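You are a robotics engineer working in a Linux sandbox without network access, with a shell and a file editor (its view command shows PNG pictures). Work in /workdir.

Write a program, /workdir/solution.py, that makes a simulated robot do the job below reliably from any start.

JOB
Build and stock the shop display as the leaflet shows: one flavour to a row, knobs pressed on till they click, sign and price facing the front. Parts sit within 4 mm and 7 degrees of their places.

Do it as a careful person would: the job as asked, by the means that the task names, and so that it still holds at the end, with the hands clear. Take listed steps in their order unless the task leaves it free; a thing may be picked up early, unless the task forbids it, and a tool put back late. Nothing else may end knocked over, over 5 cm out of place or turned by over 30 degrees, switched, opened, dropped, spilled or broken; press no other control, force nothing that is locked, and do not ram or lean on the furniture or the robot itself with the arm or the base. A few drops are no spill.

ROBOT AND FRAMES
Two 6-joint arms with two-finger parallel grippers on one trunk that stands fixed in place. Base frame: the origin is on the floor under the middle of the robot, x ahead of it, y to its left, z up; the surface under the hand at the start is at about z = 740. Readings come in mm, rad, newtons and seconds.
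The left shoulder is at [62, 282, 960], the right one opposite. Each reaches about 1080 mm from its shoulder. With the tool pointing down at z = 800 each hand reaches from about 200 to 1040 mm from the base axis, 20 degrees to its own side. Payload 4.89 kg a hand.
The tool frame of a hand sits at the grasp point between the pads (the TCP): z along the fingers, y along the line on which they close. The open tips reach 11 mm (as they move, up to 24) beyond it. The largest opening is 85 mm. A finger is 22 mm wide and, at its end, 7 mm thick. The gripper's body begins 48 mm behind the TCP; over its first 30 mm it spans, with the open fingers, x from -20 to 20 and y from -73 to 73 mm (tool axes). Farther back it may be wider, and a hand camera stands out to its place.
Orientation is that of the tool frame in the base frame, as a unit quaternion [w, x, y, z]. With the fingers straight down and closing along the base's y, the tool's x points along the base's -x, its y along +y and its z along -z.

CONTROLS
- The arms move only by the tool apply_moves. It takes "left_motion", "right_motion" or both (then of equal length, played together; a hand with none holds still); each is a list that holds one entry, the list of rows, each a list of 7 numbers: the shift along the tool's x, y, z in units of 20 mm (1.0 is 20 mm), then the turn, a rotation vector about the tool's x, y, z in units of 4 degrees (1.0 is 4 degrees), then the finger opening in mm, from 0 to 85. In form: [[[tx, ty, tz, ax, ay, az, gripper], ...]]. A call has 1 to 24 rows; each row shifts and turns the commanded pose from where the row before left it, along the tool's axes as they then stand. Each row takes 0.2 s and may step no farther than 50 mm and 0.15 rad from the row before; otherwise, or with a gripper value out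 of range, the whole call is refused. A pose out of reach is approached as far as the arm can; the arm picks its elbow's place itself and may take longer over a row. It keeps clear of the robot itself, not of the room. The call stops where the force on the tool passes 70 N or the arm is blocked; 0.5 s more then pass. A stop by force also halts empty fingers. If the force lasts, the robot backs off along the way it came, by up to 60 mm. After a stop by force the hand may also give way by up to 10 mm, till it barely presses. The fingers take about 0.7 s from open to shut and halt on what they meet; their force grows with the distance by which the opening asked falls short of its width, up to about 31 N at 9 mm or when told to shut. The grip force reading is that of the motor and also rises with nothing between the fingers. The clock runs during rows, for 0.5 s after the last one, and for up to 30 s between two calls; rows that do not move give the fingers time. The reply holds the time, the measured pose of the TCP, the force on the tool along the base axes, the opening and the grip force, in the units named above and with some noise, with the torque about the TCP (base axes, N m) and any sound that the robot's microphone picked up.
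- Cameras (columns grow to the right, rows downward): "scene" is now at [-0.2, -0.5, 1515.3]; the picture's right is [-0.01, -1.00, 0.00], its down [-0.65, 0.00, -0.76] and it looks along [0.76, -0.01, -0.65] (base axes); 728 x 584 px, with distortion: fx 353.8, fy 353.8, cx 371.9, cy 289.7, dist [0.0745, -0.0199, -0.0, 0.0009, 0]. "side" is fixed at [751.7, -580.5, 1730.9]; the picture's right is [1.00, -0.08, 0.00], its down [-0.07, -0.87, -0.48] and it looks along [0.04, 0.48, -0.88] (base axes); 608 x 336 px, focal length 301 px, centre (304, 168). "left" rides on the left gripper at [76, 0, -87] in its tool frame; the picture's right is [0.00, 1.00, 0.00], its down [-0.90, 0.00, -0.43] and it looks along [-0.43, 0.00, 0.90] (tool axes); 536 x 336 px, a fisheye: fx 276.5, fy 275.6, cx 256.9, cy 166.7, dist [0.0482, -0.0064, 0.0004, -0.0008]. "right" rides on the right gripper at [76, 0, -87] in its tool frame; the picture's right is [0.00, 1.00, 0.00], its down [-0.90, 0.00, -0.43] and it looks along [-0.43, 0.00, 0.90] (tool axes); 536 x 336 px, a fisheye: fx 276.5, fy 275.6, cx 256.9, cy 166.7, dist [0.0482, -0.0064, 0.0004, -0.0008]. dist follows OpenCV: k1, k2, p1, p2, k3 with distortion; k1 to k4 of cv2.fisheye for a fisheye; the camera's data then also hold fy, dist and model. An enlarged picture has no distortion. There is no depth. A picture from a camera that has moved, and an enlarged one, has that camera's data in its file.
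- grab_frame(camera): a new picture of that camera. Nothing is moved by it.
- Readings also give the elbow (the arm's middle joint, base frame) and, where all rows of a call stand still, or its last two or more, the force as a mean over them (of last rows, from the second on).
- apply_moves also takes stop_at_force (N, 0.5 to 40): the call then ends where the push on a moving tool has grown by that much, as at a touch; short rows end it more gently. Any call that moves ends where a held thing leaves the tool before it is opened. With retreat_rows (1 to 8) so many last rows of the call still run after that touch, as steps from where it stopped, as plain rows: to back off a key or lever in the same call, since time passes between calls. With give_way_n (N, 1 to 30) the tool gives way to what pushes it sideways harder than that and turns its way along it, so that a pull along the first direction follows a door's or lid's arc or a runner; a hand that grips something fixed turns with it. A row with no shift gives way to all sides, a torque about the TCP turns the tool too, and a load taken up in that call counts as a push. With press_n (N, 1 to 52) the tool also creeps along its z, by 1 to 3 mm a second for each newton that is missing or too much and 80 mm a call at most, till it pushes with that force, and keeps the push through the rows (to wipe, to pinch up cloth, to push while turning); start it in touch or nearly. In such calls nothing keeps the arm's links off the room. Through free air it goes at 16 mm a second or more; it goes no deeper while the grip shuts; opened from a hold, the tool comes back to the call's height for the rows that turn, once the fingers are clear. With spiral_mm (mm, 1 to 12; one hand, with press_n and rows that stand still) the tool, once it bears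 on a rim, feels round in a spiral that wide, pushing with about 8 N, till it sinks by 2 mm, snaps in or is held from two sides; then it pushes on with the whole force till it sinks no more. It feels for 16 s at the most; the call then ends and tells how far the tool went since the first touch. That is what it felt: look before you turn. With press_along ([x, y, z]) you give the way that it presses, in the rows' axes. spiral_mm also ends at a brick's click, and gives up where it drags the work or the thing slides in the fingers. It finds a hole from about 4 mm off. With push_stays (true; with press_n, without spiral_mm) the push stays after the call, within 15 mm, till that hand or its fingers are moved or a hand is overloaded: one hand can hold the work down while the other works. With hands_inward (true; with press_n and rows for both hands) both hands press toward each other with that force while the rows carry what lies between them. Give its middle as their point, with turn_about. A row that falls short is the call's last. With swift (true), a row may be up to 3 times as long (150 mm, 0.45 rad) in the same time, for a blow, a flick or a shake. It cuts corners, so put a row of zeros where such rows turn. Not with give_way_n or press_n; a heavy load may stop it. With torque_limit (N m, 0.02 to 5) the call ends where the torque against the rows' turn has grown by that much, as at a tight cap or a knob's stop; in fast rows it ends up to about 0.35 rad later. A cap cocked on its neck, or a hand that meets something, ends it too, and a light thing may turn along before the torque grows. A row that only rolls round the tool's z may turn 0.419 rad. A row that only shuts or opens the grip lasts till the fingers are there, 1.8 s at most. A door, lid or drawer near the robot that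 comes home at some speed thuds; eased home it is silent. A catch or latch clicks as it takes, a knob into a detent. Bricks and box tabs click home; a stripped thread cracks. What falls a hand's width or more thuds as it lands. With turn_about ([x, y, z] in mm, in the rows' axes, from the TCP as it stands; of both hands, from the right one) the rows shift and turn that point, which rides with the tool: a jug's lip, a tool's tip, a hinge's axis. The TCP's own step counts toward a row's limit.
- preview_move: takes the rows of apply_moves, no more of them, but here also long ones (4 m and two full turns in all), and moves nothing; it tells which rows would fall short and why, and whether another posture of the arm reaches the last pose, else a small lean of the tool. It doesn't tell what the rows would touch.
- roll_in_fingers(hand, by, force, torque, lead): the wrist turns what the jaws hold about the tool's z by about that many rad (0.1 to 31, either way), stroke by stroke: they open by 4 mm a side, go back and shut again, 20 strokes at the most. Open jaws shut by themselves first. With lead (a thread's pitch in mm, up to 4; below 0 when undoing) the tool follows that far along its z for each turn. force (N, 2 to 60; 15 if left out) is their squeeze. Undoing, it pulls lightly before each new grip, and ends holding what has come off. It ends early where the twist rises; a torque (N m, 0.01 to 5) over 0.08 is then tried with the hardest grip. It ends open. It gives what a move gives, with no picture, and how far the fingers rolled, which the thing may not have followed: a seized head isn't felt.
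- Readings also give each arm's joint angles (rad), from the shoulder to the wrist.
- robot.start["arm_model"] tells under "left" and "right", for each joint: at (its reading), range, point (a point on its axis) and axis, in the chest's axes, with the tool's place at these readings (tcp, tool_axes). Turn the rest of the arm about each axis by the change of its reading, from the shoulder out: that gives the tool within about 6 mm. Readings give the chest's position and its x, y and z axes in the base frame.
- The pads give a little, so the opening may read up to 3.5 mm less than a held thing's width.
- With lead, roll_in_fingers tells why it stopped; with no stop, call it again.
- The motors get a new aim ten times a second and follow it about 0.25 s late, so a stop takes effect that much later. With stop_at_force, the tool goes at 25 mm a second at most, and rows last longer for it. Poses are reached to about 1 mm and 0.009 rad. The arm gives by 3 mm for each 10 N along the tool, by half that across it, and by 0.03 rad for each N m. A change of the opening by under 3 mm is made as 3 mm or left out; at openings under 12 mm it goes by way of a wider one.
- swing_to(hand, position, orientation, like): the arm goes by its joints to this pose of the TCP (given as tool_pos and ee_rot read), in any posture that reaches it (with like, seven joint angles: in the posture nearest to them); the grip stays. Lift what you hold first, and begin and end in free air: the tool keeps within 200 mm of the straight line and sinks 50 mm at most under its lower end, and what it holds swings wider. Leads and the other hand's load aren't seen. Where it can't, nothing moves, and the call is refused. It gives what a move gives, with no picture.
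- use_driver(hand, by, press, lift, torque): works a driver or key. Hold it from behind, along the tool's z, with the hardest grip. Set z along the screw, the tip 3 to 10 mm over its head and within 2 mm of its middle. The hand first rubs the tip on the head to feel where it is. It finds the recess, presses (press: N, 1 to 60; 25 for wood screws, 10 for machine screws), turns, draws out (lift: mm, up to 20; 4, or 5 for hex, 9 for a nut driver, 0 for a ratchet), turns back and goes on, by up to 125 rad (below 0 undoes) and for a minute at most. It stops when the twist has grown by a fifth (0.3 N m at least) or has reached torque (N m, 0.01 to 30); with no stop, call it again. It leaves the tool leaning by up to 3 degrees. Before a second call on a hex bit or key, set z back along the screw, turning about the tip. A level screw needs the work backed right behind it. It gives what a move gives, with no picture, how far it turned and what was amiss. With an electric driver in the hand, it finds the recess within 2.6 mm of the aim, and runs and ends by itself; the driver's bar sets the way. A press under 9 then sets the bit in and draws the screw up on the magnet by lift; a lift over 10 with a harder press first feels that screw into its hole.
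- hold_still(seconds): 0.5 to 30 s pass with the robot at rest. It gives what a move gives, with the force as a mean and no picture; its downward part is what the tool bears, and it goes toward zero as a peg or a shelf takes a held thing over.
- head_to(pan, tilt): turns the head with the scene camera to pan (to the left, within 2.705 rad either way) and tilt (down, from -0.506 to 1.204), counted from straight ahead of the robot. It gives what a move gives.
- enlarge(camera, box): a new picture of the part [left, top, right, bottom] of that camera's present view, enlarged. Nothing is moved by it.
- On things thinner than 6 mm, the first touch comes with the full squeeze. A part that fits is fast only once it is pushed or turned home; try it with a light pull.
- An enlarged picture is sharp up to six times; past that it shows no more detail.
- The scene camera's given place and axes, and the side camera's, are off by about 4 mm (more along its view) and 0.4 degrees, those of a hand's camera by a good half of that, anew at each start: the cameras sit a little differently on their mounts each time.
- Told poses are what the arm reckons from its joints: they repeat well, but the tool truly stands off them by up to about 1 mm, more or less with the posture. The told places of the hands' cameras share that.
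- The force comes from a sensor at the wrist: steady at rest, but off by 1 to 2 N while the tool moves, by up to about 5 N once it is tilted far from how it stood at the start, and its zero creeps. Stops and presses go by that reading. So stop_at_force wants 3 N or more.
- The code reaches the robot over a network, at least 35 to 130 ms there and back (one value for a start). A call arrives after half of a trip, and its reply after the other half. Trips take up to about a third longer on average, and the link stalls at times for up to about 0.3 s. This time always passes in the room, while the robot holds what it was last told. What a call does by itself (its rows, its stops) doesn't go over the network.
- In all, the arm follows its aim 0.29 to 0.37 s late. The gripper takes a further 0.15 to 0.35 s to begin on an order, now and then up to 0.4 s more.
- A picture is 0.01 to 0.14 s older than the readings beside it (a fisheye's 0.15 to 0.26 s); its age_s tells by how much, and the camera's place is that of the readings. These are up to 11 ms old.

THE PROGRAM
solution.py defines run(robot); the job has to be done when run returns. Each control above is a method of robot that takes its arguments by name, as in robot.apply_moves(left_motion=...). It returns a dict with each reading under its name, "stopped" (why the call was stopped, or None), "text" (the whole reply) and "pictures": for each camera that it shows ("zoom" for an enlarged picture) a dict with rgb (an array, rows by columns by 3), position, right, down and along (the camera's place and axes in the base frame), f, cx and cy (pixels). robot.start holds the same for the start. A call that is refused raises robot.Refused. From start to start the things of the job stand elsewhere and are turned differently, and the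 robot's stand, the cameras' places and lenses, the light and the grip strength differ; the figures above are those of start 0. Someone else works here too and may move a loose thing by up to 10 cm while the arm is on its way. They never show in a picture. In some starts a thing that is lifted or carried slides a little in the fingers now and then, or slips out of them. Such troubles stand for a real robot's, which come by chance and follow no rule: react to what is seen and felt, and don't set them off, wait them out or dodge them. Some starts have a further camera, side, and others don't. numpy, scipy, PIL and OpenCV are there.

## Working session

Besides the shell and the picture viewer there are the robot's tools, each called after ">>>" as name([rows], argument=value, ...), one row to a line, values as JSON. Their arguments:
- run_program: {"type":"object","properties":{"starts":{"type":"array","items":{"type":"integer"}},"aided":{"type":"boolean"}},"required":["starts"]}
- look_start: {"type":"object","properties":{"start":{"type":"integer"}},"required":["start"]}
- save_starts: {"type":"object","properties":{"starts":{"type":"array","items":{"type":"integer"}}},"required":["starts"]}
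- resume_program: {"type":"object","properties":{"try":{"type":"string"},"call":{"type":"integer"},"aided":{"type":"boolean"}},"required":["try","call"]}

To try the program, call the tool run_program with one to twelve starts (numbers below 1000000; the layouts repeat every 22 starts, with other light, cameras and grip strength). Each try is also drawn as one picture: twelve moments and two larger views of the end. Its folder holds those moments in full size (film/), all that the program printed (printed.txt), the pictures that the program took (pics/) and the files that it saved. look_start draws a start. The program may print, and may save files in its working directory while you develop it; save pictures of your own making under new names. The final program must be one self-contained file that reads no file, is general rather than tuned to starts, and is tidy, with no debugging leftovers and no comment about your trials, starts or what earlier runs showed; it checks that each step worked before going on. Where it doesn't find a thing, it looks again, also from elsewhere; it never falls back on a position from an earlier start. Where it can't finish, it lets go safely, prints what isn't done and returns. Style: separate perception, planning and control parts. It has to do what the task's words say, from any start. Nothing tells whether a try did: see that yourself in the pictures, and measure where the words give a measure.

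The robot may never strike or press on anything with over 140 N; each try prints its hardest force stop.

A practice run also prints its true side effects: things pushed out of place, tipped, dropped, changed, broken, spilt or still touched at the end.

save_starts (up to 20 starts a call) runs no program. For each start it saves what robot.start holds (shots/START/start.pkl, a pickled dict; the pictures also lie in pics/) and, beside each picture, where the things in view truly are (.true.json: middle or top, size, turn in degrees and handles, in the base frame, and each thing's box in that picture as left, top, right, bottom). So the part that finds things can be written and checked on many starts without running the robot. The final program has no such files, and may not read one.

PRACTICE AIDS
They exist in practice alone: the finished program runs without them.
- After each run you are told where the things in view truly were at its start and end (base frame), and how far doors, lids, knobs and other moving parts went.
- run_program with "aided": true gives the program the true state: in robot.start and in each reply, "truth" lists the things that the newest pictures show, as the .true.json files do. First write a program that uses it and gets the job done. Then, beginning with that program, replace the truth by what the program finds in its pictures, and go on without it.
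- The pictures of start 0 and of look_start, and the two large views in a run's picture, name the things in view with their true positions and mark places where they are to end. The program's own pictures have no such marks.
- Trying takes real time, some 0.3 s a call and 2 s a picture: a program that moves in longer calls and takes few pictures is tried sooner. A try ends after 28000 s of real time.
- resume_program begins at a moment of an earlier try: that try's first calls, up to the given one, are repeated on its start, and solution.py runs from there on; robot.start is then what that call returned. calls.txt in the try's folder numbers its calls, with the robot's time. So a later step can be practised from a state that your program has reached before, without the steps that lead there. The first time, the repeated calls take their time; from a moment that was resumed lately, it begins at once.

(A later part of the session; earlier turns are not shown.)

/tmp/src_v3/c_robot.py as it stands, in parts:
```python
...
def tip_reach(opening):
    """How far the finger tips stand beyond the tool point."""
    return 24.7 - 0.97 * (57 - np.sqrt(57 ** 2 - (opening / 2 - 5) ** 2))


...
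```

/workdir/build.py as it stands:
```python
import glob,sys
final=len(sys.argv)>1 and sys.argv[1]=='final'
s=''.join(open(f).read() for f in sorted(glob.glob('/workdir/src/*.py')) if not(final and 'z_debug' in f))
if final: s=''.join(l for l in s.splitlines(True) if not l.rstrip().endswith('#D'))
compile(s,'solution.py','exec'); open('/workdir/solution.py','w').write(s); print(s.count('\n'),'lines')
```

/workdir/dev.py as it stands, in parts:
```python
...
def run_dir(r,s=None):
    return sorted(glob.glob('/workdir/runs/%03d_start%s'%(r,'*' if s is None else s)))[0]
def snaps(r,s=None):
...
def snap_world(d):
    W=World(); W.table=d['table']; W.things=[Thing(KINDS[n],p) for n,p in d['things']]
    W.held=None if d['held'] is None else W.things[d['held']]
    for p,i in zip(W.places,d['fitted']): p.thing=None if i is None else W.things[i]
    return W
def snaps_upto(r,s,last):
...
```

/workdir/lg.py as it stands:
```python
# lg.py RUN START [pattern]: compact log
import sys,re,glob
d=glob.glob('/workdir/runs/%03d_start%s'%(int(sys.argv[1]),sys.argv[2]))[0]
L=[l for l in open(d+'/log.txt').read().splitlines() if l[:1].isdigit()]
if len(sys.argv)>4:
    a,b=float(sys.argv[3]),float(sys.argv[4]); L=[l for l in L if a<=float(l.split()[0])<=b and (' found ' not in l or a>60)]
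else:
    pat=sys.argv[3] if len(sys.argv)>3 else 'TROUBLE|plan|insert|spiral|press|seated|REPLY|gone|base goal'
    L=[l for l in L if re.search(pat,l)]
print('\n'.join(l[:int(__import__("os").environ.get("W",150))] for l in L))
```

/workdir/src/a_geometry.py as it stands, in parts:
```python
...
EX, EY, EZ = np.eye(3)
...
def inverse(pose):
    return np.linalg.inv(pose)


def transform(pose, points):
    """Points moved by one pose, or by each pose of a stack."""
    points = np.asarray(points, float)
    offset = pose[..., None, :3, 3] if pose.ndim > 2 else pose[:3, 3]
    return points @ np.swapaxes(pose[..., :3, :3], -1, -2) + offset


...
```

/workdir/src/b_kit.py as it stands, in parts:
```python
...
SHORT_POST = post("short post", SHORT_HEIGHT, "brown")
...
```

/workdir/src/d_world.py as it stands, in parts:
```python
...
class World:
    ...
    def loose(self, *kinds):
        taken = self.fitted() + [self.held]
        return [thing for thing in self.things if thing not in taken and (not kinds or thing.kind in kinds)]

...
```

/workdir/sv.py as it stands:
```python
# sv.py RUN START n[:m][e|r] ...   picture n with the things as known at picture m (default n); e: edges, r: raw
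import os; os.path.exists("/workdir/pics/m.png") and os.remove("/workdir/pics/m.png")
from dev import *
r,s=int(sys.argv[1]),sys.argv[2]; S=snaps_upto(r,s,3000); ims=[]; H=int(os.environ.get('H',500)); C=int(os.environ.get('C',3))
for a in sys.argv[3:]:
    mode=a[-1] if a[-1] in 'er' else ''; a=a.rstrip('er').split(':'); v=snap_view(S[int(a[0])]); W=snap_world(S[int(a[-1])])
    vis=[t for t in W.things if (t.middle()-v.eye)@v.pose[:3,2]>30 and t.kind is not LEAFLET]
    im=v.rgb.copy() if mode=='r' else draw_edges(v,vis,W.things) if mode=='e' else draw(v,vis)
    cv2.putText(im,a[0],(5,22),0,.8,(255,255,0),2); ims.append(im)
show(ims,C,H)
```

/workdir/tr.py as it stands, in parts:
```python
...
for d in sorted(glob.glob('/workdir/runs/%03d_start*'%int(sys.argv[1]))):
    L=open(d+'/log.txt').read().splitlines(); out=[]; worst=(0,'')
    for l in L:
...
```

>>> run_program(starts=[2,4,6,8])

```text
start 2: the program crashed; ended at 4003 s after 1673 calls; force stops 0; side effects: none; picture: runs/021_start2/film.png
truly, at the start (base frame, mm): display base middle [840.0, -150.0, 756.0], turned -90.0 degrees; short post middle [832.0, -339.0, 764.0], turned -147.0 degrees; short post middle [1085.0, -369.0, 764.0], turned -118.0 degrees; display shelf middle [679.0, -480.0, 746.0], turned -91.0 degrees; tall post middle [882.0, -396.0, 781.0], turned -79.0 degrees; tall post middle [600.0, -411.0, 781.0], turned 80.0 degrees; display shelf middle [817.0, -586.0, 746.0], turned -113.0 degrees; header sign middle [950.0, -461.0, 797.0], turned -84.0 degrees; price block middle [678.0, -134.0, 756.0], turned -85.0 degrees; spiral cracker tub middle [933.0, 58.0, 766.0], turned -47.0 degrees; spiral cracker tub middle [940.0, 150.0, 766.0], turned -56.0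 degrees; spiral cracker tub middle [668.0, -34.0, 766.0], turned 158.0 degrees; macaroni tub middle [794.0, 239.0, 766.0], turned 89.0 degrees; macaroni tub middle [701.0, 357.0, 766.0], turned 77.0 degrees; macaroni tub middle [901.0, 284.0, 766.0], turned 45.0 degrees; cheese stick tub middle [672.0, 78.0, 766.0], turned 164.0 degrees
truly, at the end (base frame, mm): display base middle [732.0, -135.0, 756.0], turned -90.0 degrees; short post middle [747.0, -18.0, 784.0], turned -108.0 degrees; short post middle [746.0, -254.0, 784.0], turned -24.0 degrees; display shelf middle [746.0, -136.0, 792.0], turned 90.0 degrees; tall post middle [813.0, -17.0, 801.0], turned -50.0 degrees; tall post middle [812.0, -253.0, 801.0], turned 74.0 degrees; display shelf middle [813.0, -135.0, 826.0], turned -90.0 degrees; header sign middle [950.0, -461.0, 797.0], turned -84.0 degrees; price block middle [756.0, -513.0, 756.0], turned 90.0 degrees; spiral cracker tub middle [933.0, 58.0, 766.0], turned -47.0 degrees; spiral cracker tub middle [940.0, 150.0, 766.0], turned -56.0 degrees; spiral cracker tub middle [784.0, -415.0, 766.0], turned 128.0 degrees; macaroni tub middle [745.0, -204.0, 816.0], turned 70.0 degrees; macaroni tub middle [747.0, -137.0, 816.0], turned 97.0 degrees; macaroni tub middle [997.0, 205.0, 766.0], turned 57.0 degrees; cheese stick tub middle [813.0, -136.0, 850.0], turned -176.0 degrees
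watchdog

start 4: the program crashed; ended at 4000 s after 1582 calls; force stops 0; side effects: none; picture: runs/021_start4/film.png
truly, at the start (base frame, mm): display base middle [851.0, -55.0, 756.0], turned -90.0 degrees; short post middle [642.0, -58.0, 764.0], turned 66.0 degrees; short post middle [1048.0, -385.0, 764.0], turned -154.0 degrees; display shelf middle [665.0, -363.0, 746.0], turned -94.0 degrees; tall post middle [919.0, -260.0, 781.0], turned -59.0 degrees; tall post middle [870.0, -382.0, 781.0], turned 120.0 degrees; display shelf middle [787.0, -350.0, 746.0], turned -90.0 degrees; header sign middle [967.0, -376.0, 797.0], turned -89.0 degrees; price block middle [621.0, 114.0, 756.0], turned -116.0 degrees; spiral cracker tub middle [876.0, 310.0, 766.0], turned 169.0 degrees; spiral cracker tub middle [720.0, 307.0, 766.0], turned -5.0 degrees; spiral cracker tub middle [802.0, 168.0, 766.0], turned -114.0 degrees; macaroni tub middle [693.0, 91.0, 766.0], turned 176.0 degrees; macaroni tub middle [973.0, 345.0, 766.0], turned -43.0 degrees; macaroni tub middle [718.0, 202.0, 766.0], turned -117.0 degrees; cheese stick tub middle [919.0, 227.0, 766.0], turned 134.0 degrees
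truly, at the end (base frame, mm): display base middle [732.0, -12.0, 756.0], turned -90.0 degrees; short post middle [747.0, 105.0, 784.0], turned 101.0 degrees; short post middle [747.0, -131.0, 784.0], turned -119.0 degrees; display shelf middle [746.0, -15.0, 815.0], turned 88.0 degrees; tall post middle [813.0, 106.0, 801.0], turned 1.0 degrees; tall post middle [813.0, -131.0, 801.0], turned 163.0 degrees; display shelf middle [747.0, -14.0, 792.0], turned 90.0 degrees; header sign middle [880.0, -414.0, 797.0], turned -90.0 degrees; price block middle [797.0, 286.0, 756.0], turned 90.0 degrees; spiral cracker tub middle [876.0, 310.0, 766.0], turned 169.0 degrees; spiral cracker tub middle [720.0, 307.0, 766.0], turned -5.0 degrees; spiral cracker tub middle [802.0, 168.0, 766.0], turned -114.0 degrees; macaroni tub middle [741.0, 412.0, 766.0], turned -153.0 degrees; macaroni tub middle [973.0, 345.0, 766.0], turned -43.0 degrees; macaroni tub middle [718.0, 202.0, 766.0], turned -117.0 degrees; cheese stick tub middle [919.0, 227.0, 766.0], turned 134.0 degrees
watchdog

start 6: the program crashed; ended at 4003 s after 1593 calls; force stops 0; side effects: none; picture: runs/021_start6/film.png
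truly, at the start (base frame, mm): display base middle [870.0, -9.0, 756.0], turned -85.0 degrees; short post middle [1075.0, -279.0, 764.0], turned 17.0 degrees; short post middle [669.0, -270.0, 764.0], turned 137.0 degrees; display shelf middle [731.0, -327.0, 746.0], turned -90.0 degrees; tall post middle [930.0, -471.0, 781.0], turned -114.0 degrees; tall post middle [961.0, -327.0, 781.0], turned 178.0 degrees; display shelf middle [847.0, -313.0, 746.0], turned -95.0 degrees; header sign middle [1006.0, -356.0, 797.0], turned -89.0 degrees; price block middle [689.0, 135.0, 756.0], turned 72.0 degrees; spiral cracker tub middle [808.0, 206.0, 766.0], turned -164.0 degrees; spiral cracker tub middle [714.0, 440.0, 766.0], turned -55.0 degrees; spiral cracker tub middle [1066.0, 352.0, 766.0], turned 81.0 degrees; macaroni tub middle [966.0, 362.0, 766.0], turned -30.0 degrees; macaroni tub middle [869.0, 406.0, 766.0], turned 57.0 degrees; macaroni tub middle [719.0, 269.0, 766.0], turned 129.0 degrees; cheese stick tub middle [929.0, 229.0, 766.0], turned 170.0 degrees
truly, at the end (base frame, mm): display base middle [779.0, -22.0, 756.0], turned -88.0 degrees; short post middle [797.0, -139.0, 784.0], turned 19.0 degrees; short post middle [791.0, 97.0, 784.0], turned 168.0 degrees; display shelf middle [794.0, -22.0, 792.0], turned -88.0 degrees; tall post middle [864.0, -138.0, 801.0], turned -93.0 degrees; tall post middle [857.0, 98.0, 801.0], turned -151.0 degrees; display shelf middle [860.0, -19.0, 826.0], turned -89.0 degrees; header sign middle [848.0, -517.0, 797.0], turned 1.0 degrees; price block middle [751.0, 241.0, 780.0], turned -155.0 degrees; spiral cracker tub middle [820.0, 210.0, 766.0], turned -156.0 degrees; spiral cracker tub middle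 [714.0, 440.0, 766.0], turned -55.0 degrees; spiral cracker tub middle [1066.0, 352.0, 766.0], turned 81.0 degrees; macaroni tub middle [966.0, 362.0, 766.0], turned -30.0 degrees; macaroni tub middle [869.0, 406.0, 766.0], turned 57.0 degrees; macaroni tub middle [716.0, 276.0, 766.0], turned 128.0 degrees; cheese stick tub middle [929.0, 229.0, 766.0], turned 170.0 degrees
watchdog

start 8: the program ran to its end; ended at 1540 s after 682 calls; force stops 0; side effects: none; picture: runs/021_start8/film.png
truly, at the start (base frame, mm): display base middle [881.0, -46.0, 756.0], turned -91.0 degrees; short post middle [673.0, 18.0, 764.0], turned 33.0 degrees; short post middle [837.0, -250.0, 764.0], turned -155.0 degrees; display shelf middle [670.0, -348.0, 746.0], turned -93.0 degrees; tall post middle [891.0, -501.0, 781.0], turned -13.0 degrees; tall post middle [917.0, -311.0, 781.0], turned 89.0 degrees; display shelf middle [767.0, -366.0, 746.0], turned -94.0 degrees; header sign middle [1029.0, -359.0, 797.0], turned -122.0 degrees; price block middle [717.0, 89.0, 756.0], turned -90.0 degrees; spiral cracker tub middle [1034.0, 332.0, 766.0], turned 10.0 degrees; spiral cracker tub middle [637.0, 319.0, 766.0], turned 97.0 degrees; spiral cracker tub middle [814.0, 216.0, 766.0], turned -97.0 degrees; macaroni tub middle [938.0, 244.0, 766.0], turned -174.0 degrees; macaroni tub middle [822.0, 465.0, 766.0], turned 42.0 degrees; macaroni tub middle [690.0, 199.0, 766.0], turned -134.0 degrees; cheese stick tub middle [902.0, 159.0, 766.0], turned -147.0 degrees
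truly, at the end (base frame, mm): display base middle [763.0, -62.0, 756.0], turned -91.0 degrees; short post middle [780.0, 55.0, 784.0], turned 43.0 degrees; short post middle [777.0, -180.0, 784.0], turned -175.0 degrees; display shelf middle [778.0, -62.0, 792.0], turned 89.0 degrees; tall post middle [843.0, -181.0, 801.0], turned 7.0 degrees; tall post middle [846.0, 55.0, 801.0], turned 118.0 degrees; display shelf middle [845.0, -62.0, 826.0], turned 89.0 degrees; header sign middle [1029.0, -359.0, 797.0], turned -122.0 degrees; price block middle [772.0, 370.0, 756.0], turned -1.0 degrees; spiral cracker tub middle [1034.0, 332.0, 766.0], turned 10.0 degrees; spiral cracker tub middle [637.0, 319.0, 766.0], turned 97.0 degrees; spiral cracker tub middle [814.0, 216.0, 766.0], turned -97.0 degrees; macaroni tub middle [938.0, 244.0, 766.0], turned -174.0 degrees; macaroni tub middle [822.0, 465.0, 766.0], turned 42.0 degrees; macaroni tub middle [690.0, 199.0, 766.0], turned -134.0 degrees; cheese stick tub middle [902.0, 159.0, 766.0], turned -147.0 degrees
Not done: right knob not in its place, right yellow tub not in its place, middle yellow tub not in its place, left yellow tub not in its place, right red tub not in its place, middle red tub not in its place, left red tub not in its place, right brown tub not in its place, middle brown tub not in its place, left brown tub not in its place, price block not in its place, header sign not in its place (last trouble: no way to get at the knob)
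```

```bash
cd /workdir; python3 build.py; cat > ev.py <<'E'
# ev.py RUN START [from] [count]: short story of a try
import sys,re,glob
d=glob.glob('/workdir/runs/%03d_start%s'%(int(sys.argv[1]),sys.argv[2]))[0]; out=[]
t0=float(sys.argv[3]) if len(sys.argv)>3 else 0
for l in open(d+'/log.txt'):
    if not l[:1].isdigit() or float(l.split()[0])<t0: continue
    l=l.strip(); m=None
    if m:=re.match(r'(\d+) plan tidy False (\w+) \w* ?(left|right) \S+ \[.* (\S+)\] \[.* (\S+)\] \[',l): out.append('%s tidy %s %s>%s'%(m[1],m[2],m[4],m[5]))
    elif m:=re.match(r'(\d+) plan (.*) False (.*?) (left|right) \d',l): out.append('%s aside %s'%(m[1],m[3]))
    elif m:=re.match(r'(\d+) plan (.*) True',l): out.append('%s >%s'%(m[1],m[2]))
    elif m:=re.match(r'(\d+) INJECTED (.*)',l): out.append('%s DROP %s'%(m[1],re.sub(r'\.\d|,','',m[2])))
    elif m:=re.match(r'(\d+) identified (.*)',l): out.append('id '+re.sub(r'(\d\d)\.\d','\\1',m[2]))
    elif 'TROUBLE' in l and 'slipped' not in l or 'CRASH' in l: out.append(re.sub(r'TROUBLE |the ','',l)[:70].replace(' ',' !',1))
    elif 'slipped' in l and not (out and 'DROP' in out[-1]): out.append(l.split()[0]+' SLIP')
print('; '.join(out[:int(sys.argv[4]) if len(sys.argv)>4 else 50]))
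E
for s in 2 4 6 8; do echo "== $s"; python3 ev.py 21 $s 0 60; done
```

```text
2535 lines
== 2
id price block up 1.00 [677 -133 760]; 113 DROP knob [741 -398 858]; id knob up 1.00 [728 -366 754]; 160 DROP price block [755 -512 841]; id price block up 1.00 [756 -511 756]; 214 >left tall post; 246 >right tall post; 261 DROP tall post [813 -253 873]; id tall post up 0.99 [799 -266 802]; 288 tidy tall 1.0>1.0; 316 >right tall post; 349 >left short post; 383 >right short post; 409 DROP short post [774 -294 936]; id short post up 0.02 [808 -221 773]; 436 tidy short 0.0>0.0; id short post up -0.01 [855 -330 752]; 478 tidy short -0.0>1.0; 495 DROP short post [811 -337 839]; id short post up 0.01 [808 -356 753]; 521 tidy short 0.0>0.0; id short post up 0.01 [659 -679 753]; 564 tidy short 0.0>1.0; id short post up 1.00 [672 -679 764]; 610 >right short post; 644 >middle shelf; 690 >top shelf; 729 >left knob; 775 >right knob; 846 >right yellow tub; 879 >middle yellow tub; 919 >left yellow tub; 957 >right red tub; 996 >middle red tub; 1011 DROP red tub [805 301 907]; id red tub up 0.07 [928 242 764]; 1039 tidy red 0.1>-1.0; 1059 DROP red tub [916 246 836]; id None [1006 209 754]; id None [1096 -254 754]; id None [952 -534 826]; id None [635 -131 770]; id None [1016 -272 822]; id None [1202 125 754]; 1239 >middle red tub; 1276 !no red tub is to be found; id None [1006 209 754]; id None [1003 184 754]; id None [1096 -254 754]; id None [953 -535 830]; id None [636 -122 770]; id None [1016 -272 822]; id None [1203 125 754]; 1471 !no red tub is to be found; id None [1006 209 754]; id None [1097 -254 754]; id None [952 -535 830]; id None [636 -130 770]; id None [1017 -273 822]; id None [1201 125 754]
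== 4
id price block up 0.99 [622 112 757]; 88 tidy price 1.0>1.0; 242 >left tall post; 279 >right tall post; 293 DROP tall post [869 -382 852]; id tall post up 1.00 [868 -381 781]; 320 >right tall post; 354 >left short post; 385 aside header sign; 416 >right short post; 458 >middle shelf; 479 DROP shelf [745 -10 855]; id None [741 -146 794]; id None [1086 -208 754]; id None [736 148 754]; id yellow tub up 1.00 [637 361 766]; id None [1114 -189 754]; id None [634 -29 770]; id None [1032 -190 806]; id None [1208 188 754]; id None [834 411 802]; 704 >middle shelf; 836 !middle shelf doesn't go in; id None [742 -148 794]; id None [1088 -207 754]; id None [737 146 754]; id yellow tub up 1.00 [637 361 766]; id None [776 132 762]; id None [1114 -187 754]; id None [634 -31 770]; id None [1032 -190 806]; id None [1204 186 754]; id None [827 423 802]; 1088 >middle shelf; 1113 DROP shelf [746 -13 855]; id None [798 -159 754]; id None [791 126 770]; id None [1086 -207 754]; id None [742 156 754]; id None [753 -154 766]; id yellow tub up 1.00 [637 361 766]; id None [1114 -188 754]; id None [734 -173 754]; id None [634 -29 770]; id None [1032 -189 806]; id None [1207 187 754]; 1366 !no shelf is to be found; id None [798 -159 754]; id None [792 125 770]; id None [1086 -208 754]; id None [741 155 754]; id None [753 -154 766]; id yellow tub up 1.00 [637 361 766]; id None [1115 -187 754]; id None [734 -172 754]; id None [634 -29 770]; id None [1032 -190 806]; id None [1205 188 754]; 1611 !no shelf is to be found; id None [798 -159 754]
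== 6
id price block up 1.00 [690 135 756]; 162 DROP price block [741 288 865]; id None [774 245 754]; id None [821 262 754]; id None [1139 -121 754]; id None [761 267 754]; id None [760 221 754]; id None [1072 -119 802]; id None [1238 267 754]; 400 >left tall post; 438 >right tall post; 476 >left short post; 511 aside header sign; 545 >right short post; 577 >middle shelf; 582 !shelf is not where it was; id None [771 246 754]; id None [820 262 754]; id None [872 -44 770]; id None [1137 -122 754]; id shelf up 1.00 [930 -321 746]; id None [752 293 756]; 702 !price block is not seen from close by; id None [771 246 754]; id None [821 262 754]; id None [872 -44 770]; id None [1136 -122 754]; id None [751 292 756]; 800 !price block is not seen from close by; id None [771 246 754]; id None [821 262 754]; id None [1136 -122 754]; id None [748 258 754]; id None [760 221 754]; id None [1072 -119 802]; id None [1229 268 754]; 1001 >middle shelf; 1026 SLIP; id None [771 246 754]; id None [821 262 754]; id None [1137 -122 754]; id shelf up 1.00 [720 -327 746]; id None [758 272 756]; 1139 !price block is not seen from close by; id None [771 246 754]; id None [821 262 754]; id None [873 -45 770]; id None [1135 -122 754]; id None [751 293 756]; 1236 !price block is not seen from close by; id None [771 246 754]; id None [821 262 754]; id None [872 -43 770]; id None [1137 -122 754]; id None [751 292 756]; 1335 !price block is not seen from close by; id None [771 246 754]; id None [820 262 754]; id None [1137 -122 754]; id None [752 293 756]
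== 8
id price block up 1.00 [717 90 756]; 129 DROP knob [854 -378 834]; id knob up -0.01 [817 -323 749]; 157 tidy knob -0.0>0.0; id knob up -0.17 [686 -134 750]; 203 tidy knob -0.2>1.0; id knob up 1.00 [648 -91 750]; 356 DROP knob [648 -92 832]; id knob up -0.05 [652 -122 749]; 384 tidy knob -0.1>1.0; id knob up 1.00 [673 -104 753]; 486 >left tall post; 517 >right tall post; 555 >left short post; 577 DROP short post [777 56 856]; id short post up 0.00 [796 125 753]; 607 tidy short 0.0>1.0; 624 !fingers missed short post; id short post up 0.01 [798 109 753]; 648 tidy short 0.0>1.0; 665 SLIP; id short post up 0.01 [796 100 753]; 693 tidy short 0.0>1.0; 708 SLIP; id short post up -0.03 [796 99 752]; 736 tidy short -0.0>1.0; id short post up 1.00 [800 133 764]; 785 >left short post; 816 >right short post; 857 >middle shelf; 873 DROP shelf [683 -313 905]; id shelf up 1.00 [671 -337 746]; 899 >middle shelf; 945 >top shelf; 996 >left knob; 1113 !left knob doesn't go in; 1132 >left knob; 1264 !left knob doesn't go in; 1266 DROP knob [780 52 898]; id knob up 1.00 [766 7.9 799]; 1297 >left knob; 1344 !no way to get at knob; id knob up 1.00 [766 7.9 799]; 1364 !no way to get at knob; id knob up 1.00 [766 7.9 799]; 1376 !no way to get at knob; id knob up 1.00 [766 7.8 799]; 1388 !no way to get at knob; id knob up 1.00 [766 8.0 799]; 1400 !no way to get at knob; id knob up 1.00 [766 7.8 799]; 1412 !no way to get at knob; id knob up 1.00 [766 7.8 799]; 1424 !no way to get at knob; id knob up 1.00 [766 7.7 799]; 1436 !no way to get at knob; id knob up 1.00 [766 7.8 799]; 1448 !no way to get at knob; id knob up 1.00 [766 7.9 799]; 1460 !no way to get at knob
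```

```bash
cd /workdir && W=140 python3 lg.py 21 8 600 760 | grep -v -E 'lies|found|display|settle|  fit|REPLY' | head -60; awk '$2>618 && $2<668' runs/021_start8/moves.txt | cut -c1-110 | grep -v -E 'gap 8[45]' | tail -14
```

```text
602 pic 276 left
607 pic 278 left
607 identified short post up 0.00 [796.0 125.2 753.3]
607 plan tidy False short post left 5.02 [-0.0 1.0 0.0] [0.0 0.0 1.0] [799.7 134.3 740.0]
613 pic 280 left
613 not seen red tub [690.4 200.2] 0.00 0.00
613 not seen brown tub [813.9 217.3] 0.00 0.00
617 pic 282 left
620 gripped short post 8.00 [0.2 0.5 0.4]
624 TROUBLE the fingers missed the short post
634 pic 290 scene
634 pic 291 scene
634 pic 292 scene
643 pic 295 left
648 pic 297 left
648 identified short post up 0.01 [798.4 109.1 753.0]
648 plan tidy False short post left 4.79 [-0.1 1.0 0.0] [0.0 0.0 1.0] [799.7 134.3 740.0]
656 pic 299 left
656 not seen yellow tub [901.0 160.5] 0.00 0.00
661 pic 302 left
664 gripped short post 22.10 [-0.5 0.1 0.7]
665 TROUBLE the short post slipped in the fingers
678 pic 311 scene
678 pic 312 scene
678 pic 313 scene
688 pic 316 left
693 pic 318 left
693 identified short post up 0.01 [796.5 100.7 753.6]
693 plan tidy False short post left 4.74 [0.0 1.0 0.0] [0.0 0.0 1.0] [799.7 134.3 740.0]
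700 pic 320 left
700 not seen yellow tub [901.5 160.9] 0.00 0.00
704 pic 322 left
704 not seen yellow tub [901.5 160.9] 0.01 0.01
707 gripped short post 22.40 [-0.4 -0.1 -0.3]
708 TROUBLE the short post slipped in the fingers
721 pic 331 scene
721 pic 332 scene
721 pic 333 scene
731 pic 336 left
736 pic 338 left
736 identified short post up -0.03 [796.1 99.4 752.5]
736 plan tidy False short post left 6.64 [-0.0 1.0 -0.0] [0.0 0.0 1.0] [799.7 134.3 740.0]
743 pic 340 left
743 not seen yellow tub [901.5 160.9] 0.00 0.00
747 pic 342 left
750 gripped short post 23.00 [-0.1 0.0 -0.3]
760 pic 348 left
#284 620.5 l [794.5 137.0 773.1] [1.5 -0.6 0.9] gap 8.0 F [-0.8 2.0 2.4] T [-0.1, -0.1, 0.07]   
#285 622.2 l [794.5 136.9 772.1] [1.5 -0.7 -0.1] gap 35.5 F [-1.1 1.2 0.4] T [-0.04, -0.12, 0.08]   
#286 624.5 l [794.4 137.0 837.1] [1.4 -0.6 -0.1] gap 35.5 F [-0.9 1.3 -0.4] T [-0.14, -0.1, 0.04]   
#287 626.2 l [794.1 136.9 866.9] [1.1 -0.7 -0.3] gap 35.5 F [-0.9 1.2 -0.5] T [-0.14, -0.1, 0.05]   
#288 631.8 l [517.5 546.0 1049.6] [1.2 -0.3 -0.4] gap 35.5 F [0.0 -0.4 -0.7] T [0.05, 0.02, -0.02]   
#289 633.5 l [481.8 599.9 1049.0] [1.8 -0.1 -1.0] gap 35.5 F [0.0 -0.6 -0.9] T [0.1, 0.0, -0.02]   
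#293 641.3 l [798.1 89.9 887.0] [1.1 -0.9 -0.1] gap 35.5 F [-0.1 -0.5 -0.8] T [0.09, -0.01, -0.02]   
#298 655.5 l [794.0 119.5 836.5] [1.4 -0.9 -0.0] gap 36.5 F [-1.0 0.6 0.3] T [0.02, -0.11, 0.07]   
#300 656.9 l [793.0 120.6 836.7] [1.9 -0.4 0.1] gap 36.5 F [-0.7 0.9 0.4] T [0.0, -0.09, 0.03]   
#301 660.6 l [792.3 119.6 773.1] [1.2 -1.4 -0.5] gap 36.5 F [-1.0 1.0 0.3] T [-0.01, -0.12, 0.04] {'stop_at_fo
#303 662.0 l [792.1 120.3 772.1] [0.9 -1.3 0.1] gap 36.5 F [-0.8 0.7 0.1] T [0.0, -0.09, 0.03]   
#304 663.8 l [792.4 120.8 772.5] [1.2 -0.8 0.5] gap 22.1 F [-0.9 0.9 2.4] T [-0.01, -0.09, 0.05]   
#305 664.8 l [791.9 120.5 798.4] [0.0 0.0 0.0] gap 0.0 F [-0.8 0.5 -0.4] T [-0.05, -0.1, 0.03]  stopped in row
#306 666.7 l [792.1 120.5 798.3] [0.2 0.0 -0.1] gap 0.0 F [-0.9 0.6 -0.7] T [-0.08, -0.13, 0.04]   
```

```bash
cd /workdir && H=400 C=4 python3 sv.py 21 8 282 302 322 342 && python3 - <<'E'
from dev import *
S=snaps_upto(21,'8',350); np.set_printoptions(precision=1,suppress=True)
for n in (282,302,322,342):
    W=snap_world(S[n]); t=[t for t in W.loose(SHORT_POST) if not t.upright][0]; P=S[n]['arms'][0][1]
    g=inverse(t.pose)@P; print(transform(g,EZ*tip_reach(24)), g[:3,2].round(2)*10, P[:3,2]*10, P[:3,1]*10)
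E
```

```text
[ 1.2 -3.2 19.3] [ 0.   7.4 -6.7] [ 0.7 -6.7 -7.4] [-10.   -0.2  -0.8]
[-0.3 -2.6 19.5] [ 1.3  7.3 -6.7] [ 2.3 -6.5 -7.2] [-9.6 -0.5 -2.6]
[ 0.7 -3.  20.8] [ 1.3  7.3 -6.7] [ 1.2 -6.6 -7.4] [-9.8  0.2 -1.7]
[ 1.2 -3.  19.7] [-0.1  7.4 -6.7] [ 1.  -6.9 -7.2] [-9.9 -0.4 -1.1]
```

View /workdir/pics/m.png

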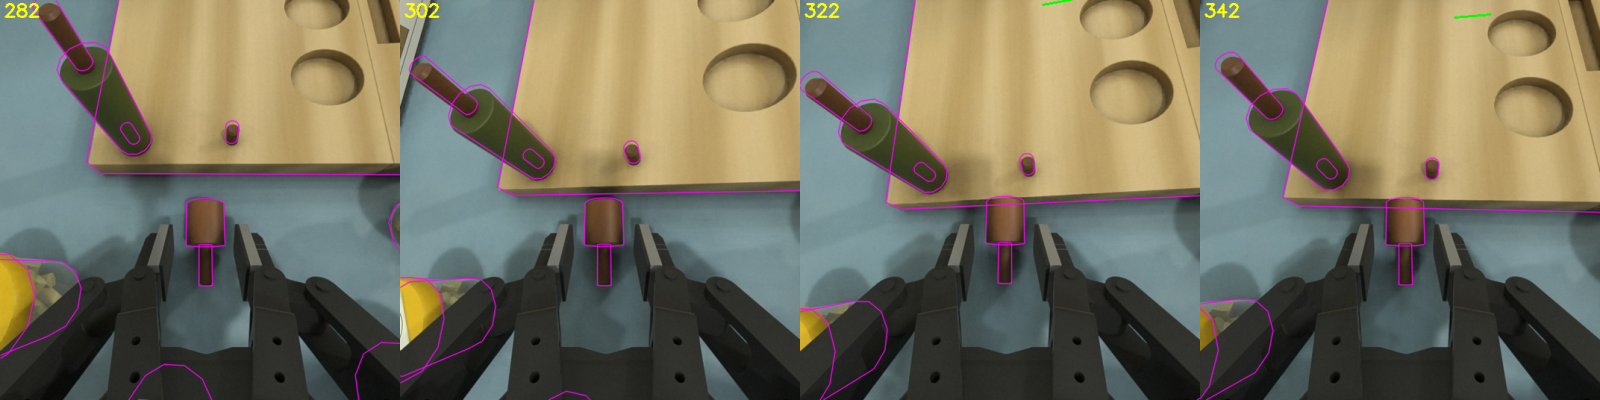

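```bash
cd /workdir && W=120 python3 lg.py 21 8 990 1115 | grep -v -E 'lies|found|display|settle|REPLY' | head -32; python3 lg.py 21 2 1062 1082 | head -30
```

```text
992 insert top shelf True 0.08 [-0.1 0.2 0.6]
996 pic 475 right
996 pic 476 scene
996   fit shelf 1.00 616 [-0.7 0.2 0.0 0.0 -0.0 -0.1]
996 seated top shelf 1.09 0.06 [-0.7 0.9 0.0]
996 plan left knob True knob right 2.40 [29.2 0.1 -0.0]
1002 pic 478 right
1002 not seen header sign [1029.0 -359.5] 0.00 0.00
1007 pic 481 right
1012 gripped knob 21.80 [-0.0 -0.7 -0.4]
1019 pic 487 right
1019   seat short post 0.46 26 [-1.0 -1.0 -0.1 0.1 -0.0 0.0]
1019   fit knob 1.00 65 [0.7 0.3 0.3 0.0 -0.0 0.0]
1024 pic 491 right
1024   seat short post 0.00 0 [0.0 0.0 0.0 -0.0 -0.0 0.0]
1024   fit knob 1.00 65 [0.4 0.3 0.2 0.0 -0.0 0.0]
1027 insert left knob True 11.14 [-0.2 -0.4 0.5]
1044 spiral 11.63
1045 pic 495 right
1045   seat short post 0.00 0 [-0.0 0.0 0.0 -0.0 0.0 0.0]
1045   fit knob 1.00 65 [0.3 0.5 0.2 0.1 -0.0 0.0]
1050 insert left knob True 11.25 [0.3 -0.2 0.2]
1067 spiral 11.55
1068 pic 501 right
1068   seat short post 0.00 0 [0.0 0.0 0.0 -0.0 -0.0 0.0]
1068   fit knob 1.00 64 [0.4 0.2 0.2 0.0 -0.0 0.0]
1072 insert left knob True 11.26 [-0.1 -0.3 0.7]
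1089 spiral 11.16
1090 pic 506 right
1090   seat short post 0.00 0 [-0.0 0.0 0.0 0.0 -0.0 -0.0]
1090   fit knob 1.00 67 [0.4 0.8 0.2 0.1 -0.0 0.0]
1095 insert left knob True 11.54 [-0.4 -0.3 0.7]
1064 REPLY injected: the held thing left the tool {}
1064 TROUBLE the red tub slipped in the fingers
1074 pic 550 scene
1074 pic 551 scene
1074 pic 552 scene
```

```bash
cd /workdir && ls && wc -l src/*.py
```

```text
build.py
dev.py
ed.py
ev.py
exp
keep_v1.py
lg.py
lib0.py
mkexp.py
mont.py
pics
runs
shots
solution.py
src
start0
sv.py
tr.py
   230 src/a_geometry.py
   188 src/b_kit.py
   118 src/c_robot.py
   493 src/d_perception.py
   366 src/d_world.py
   457 src/e_planning.py
   119 src/f_control.py
   499 src/g_job.py
    65 src/z_debug.py
  2535 total
```

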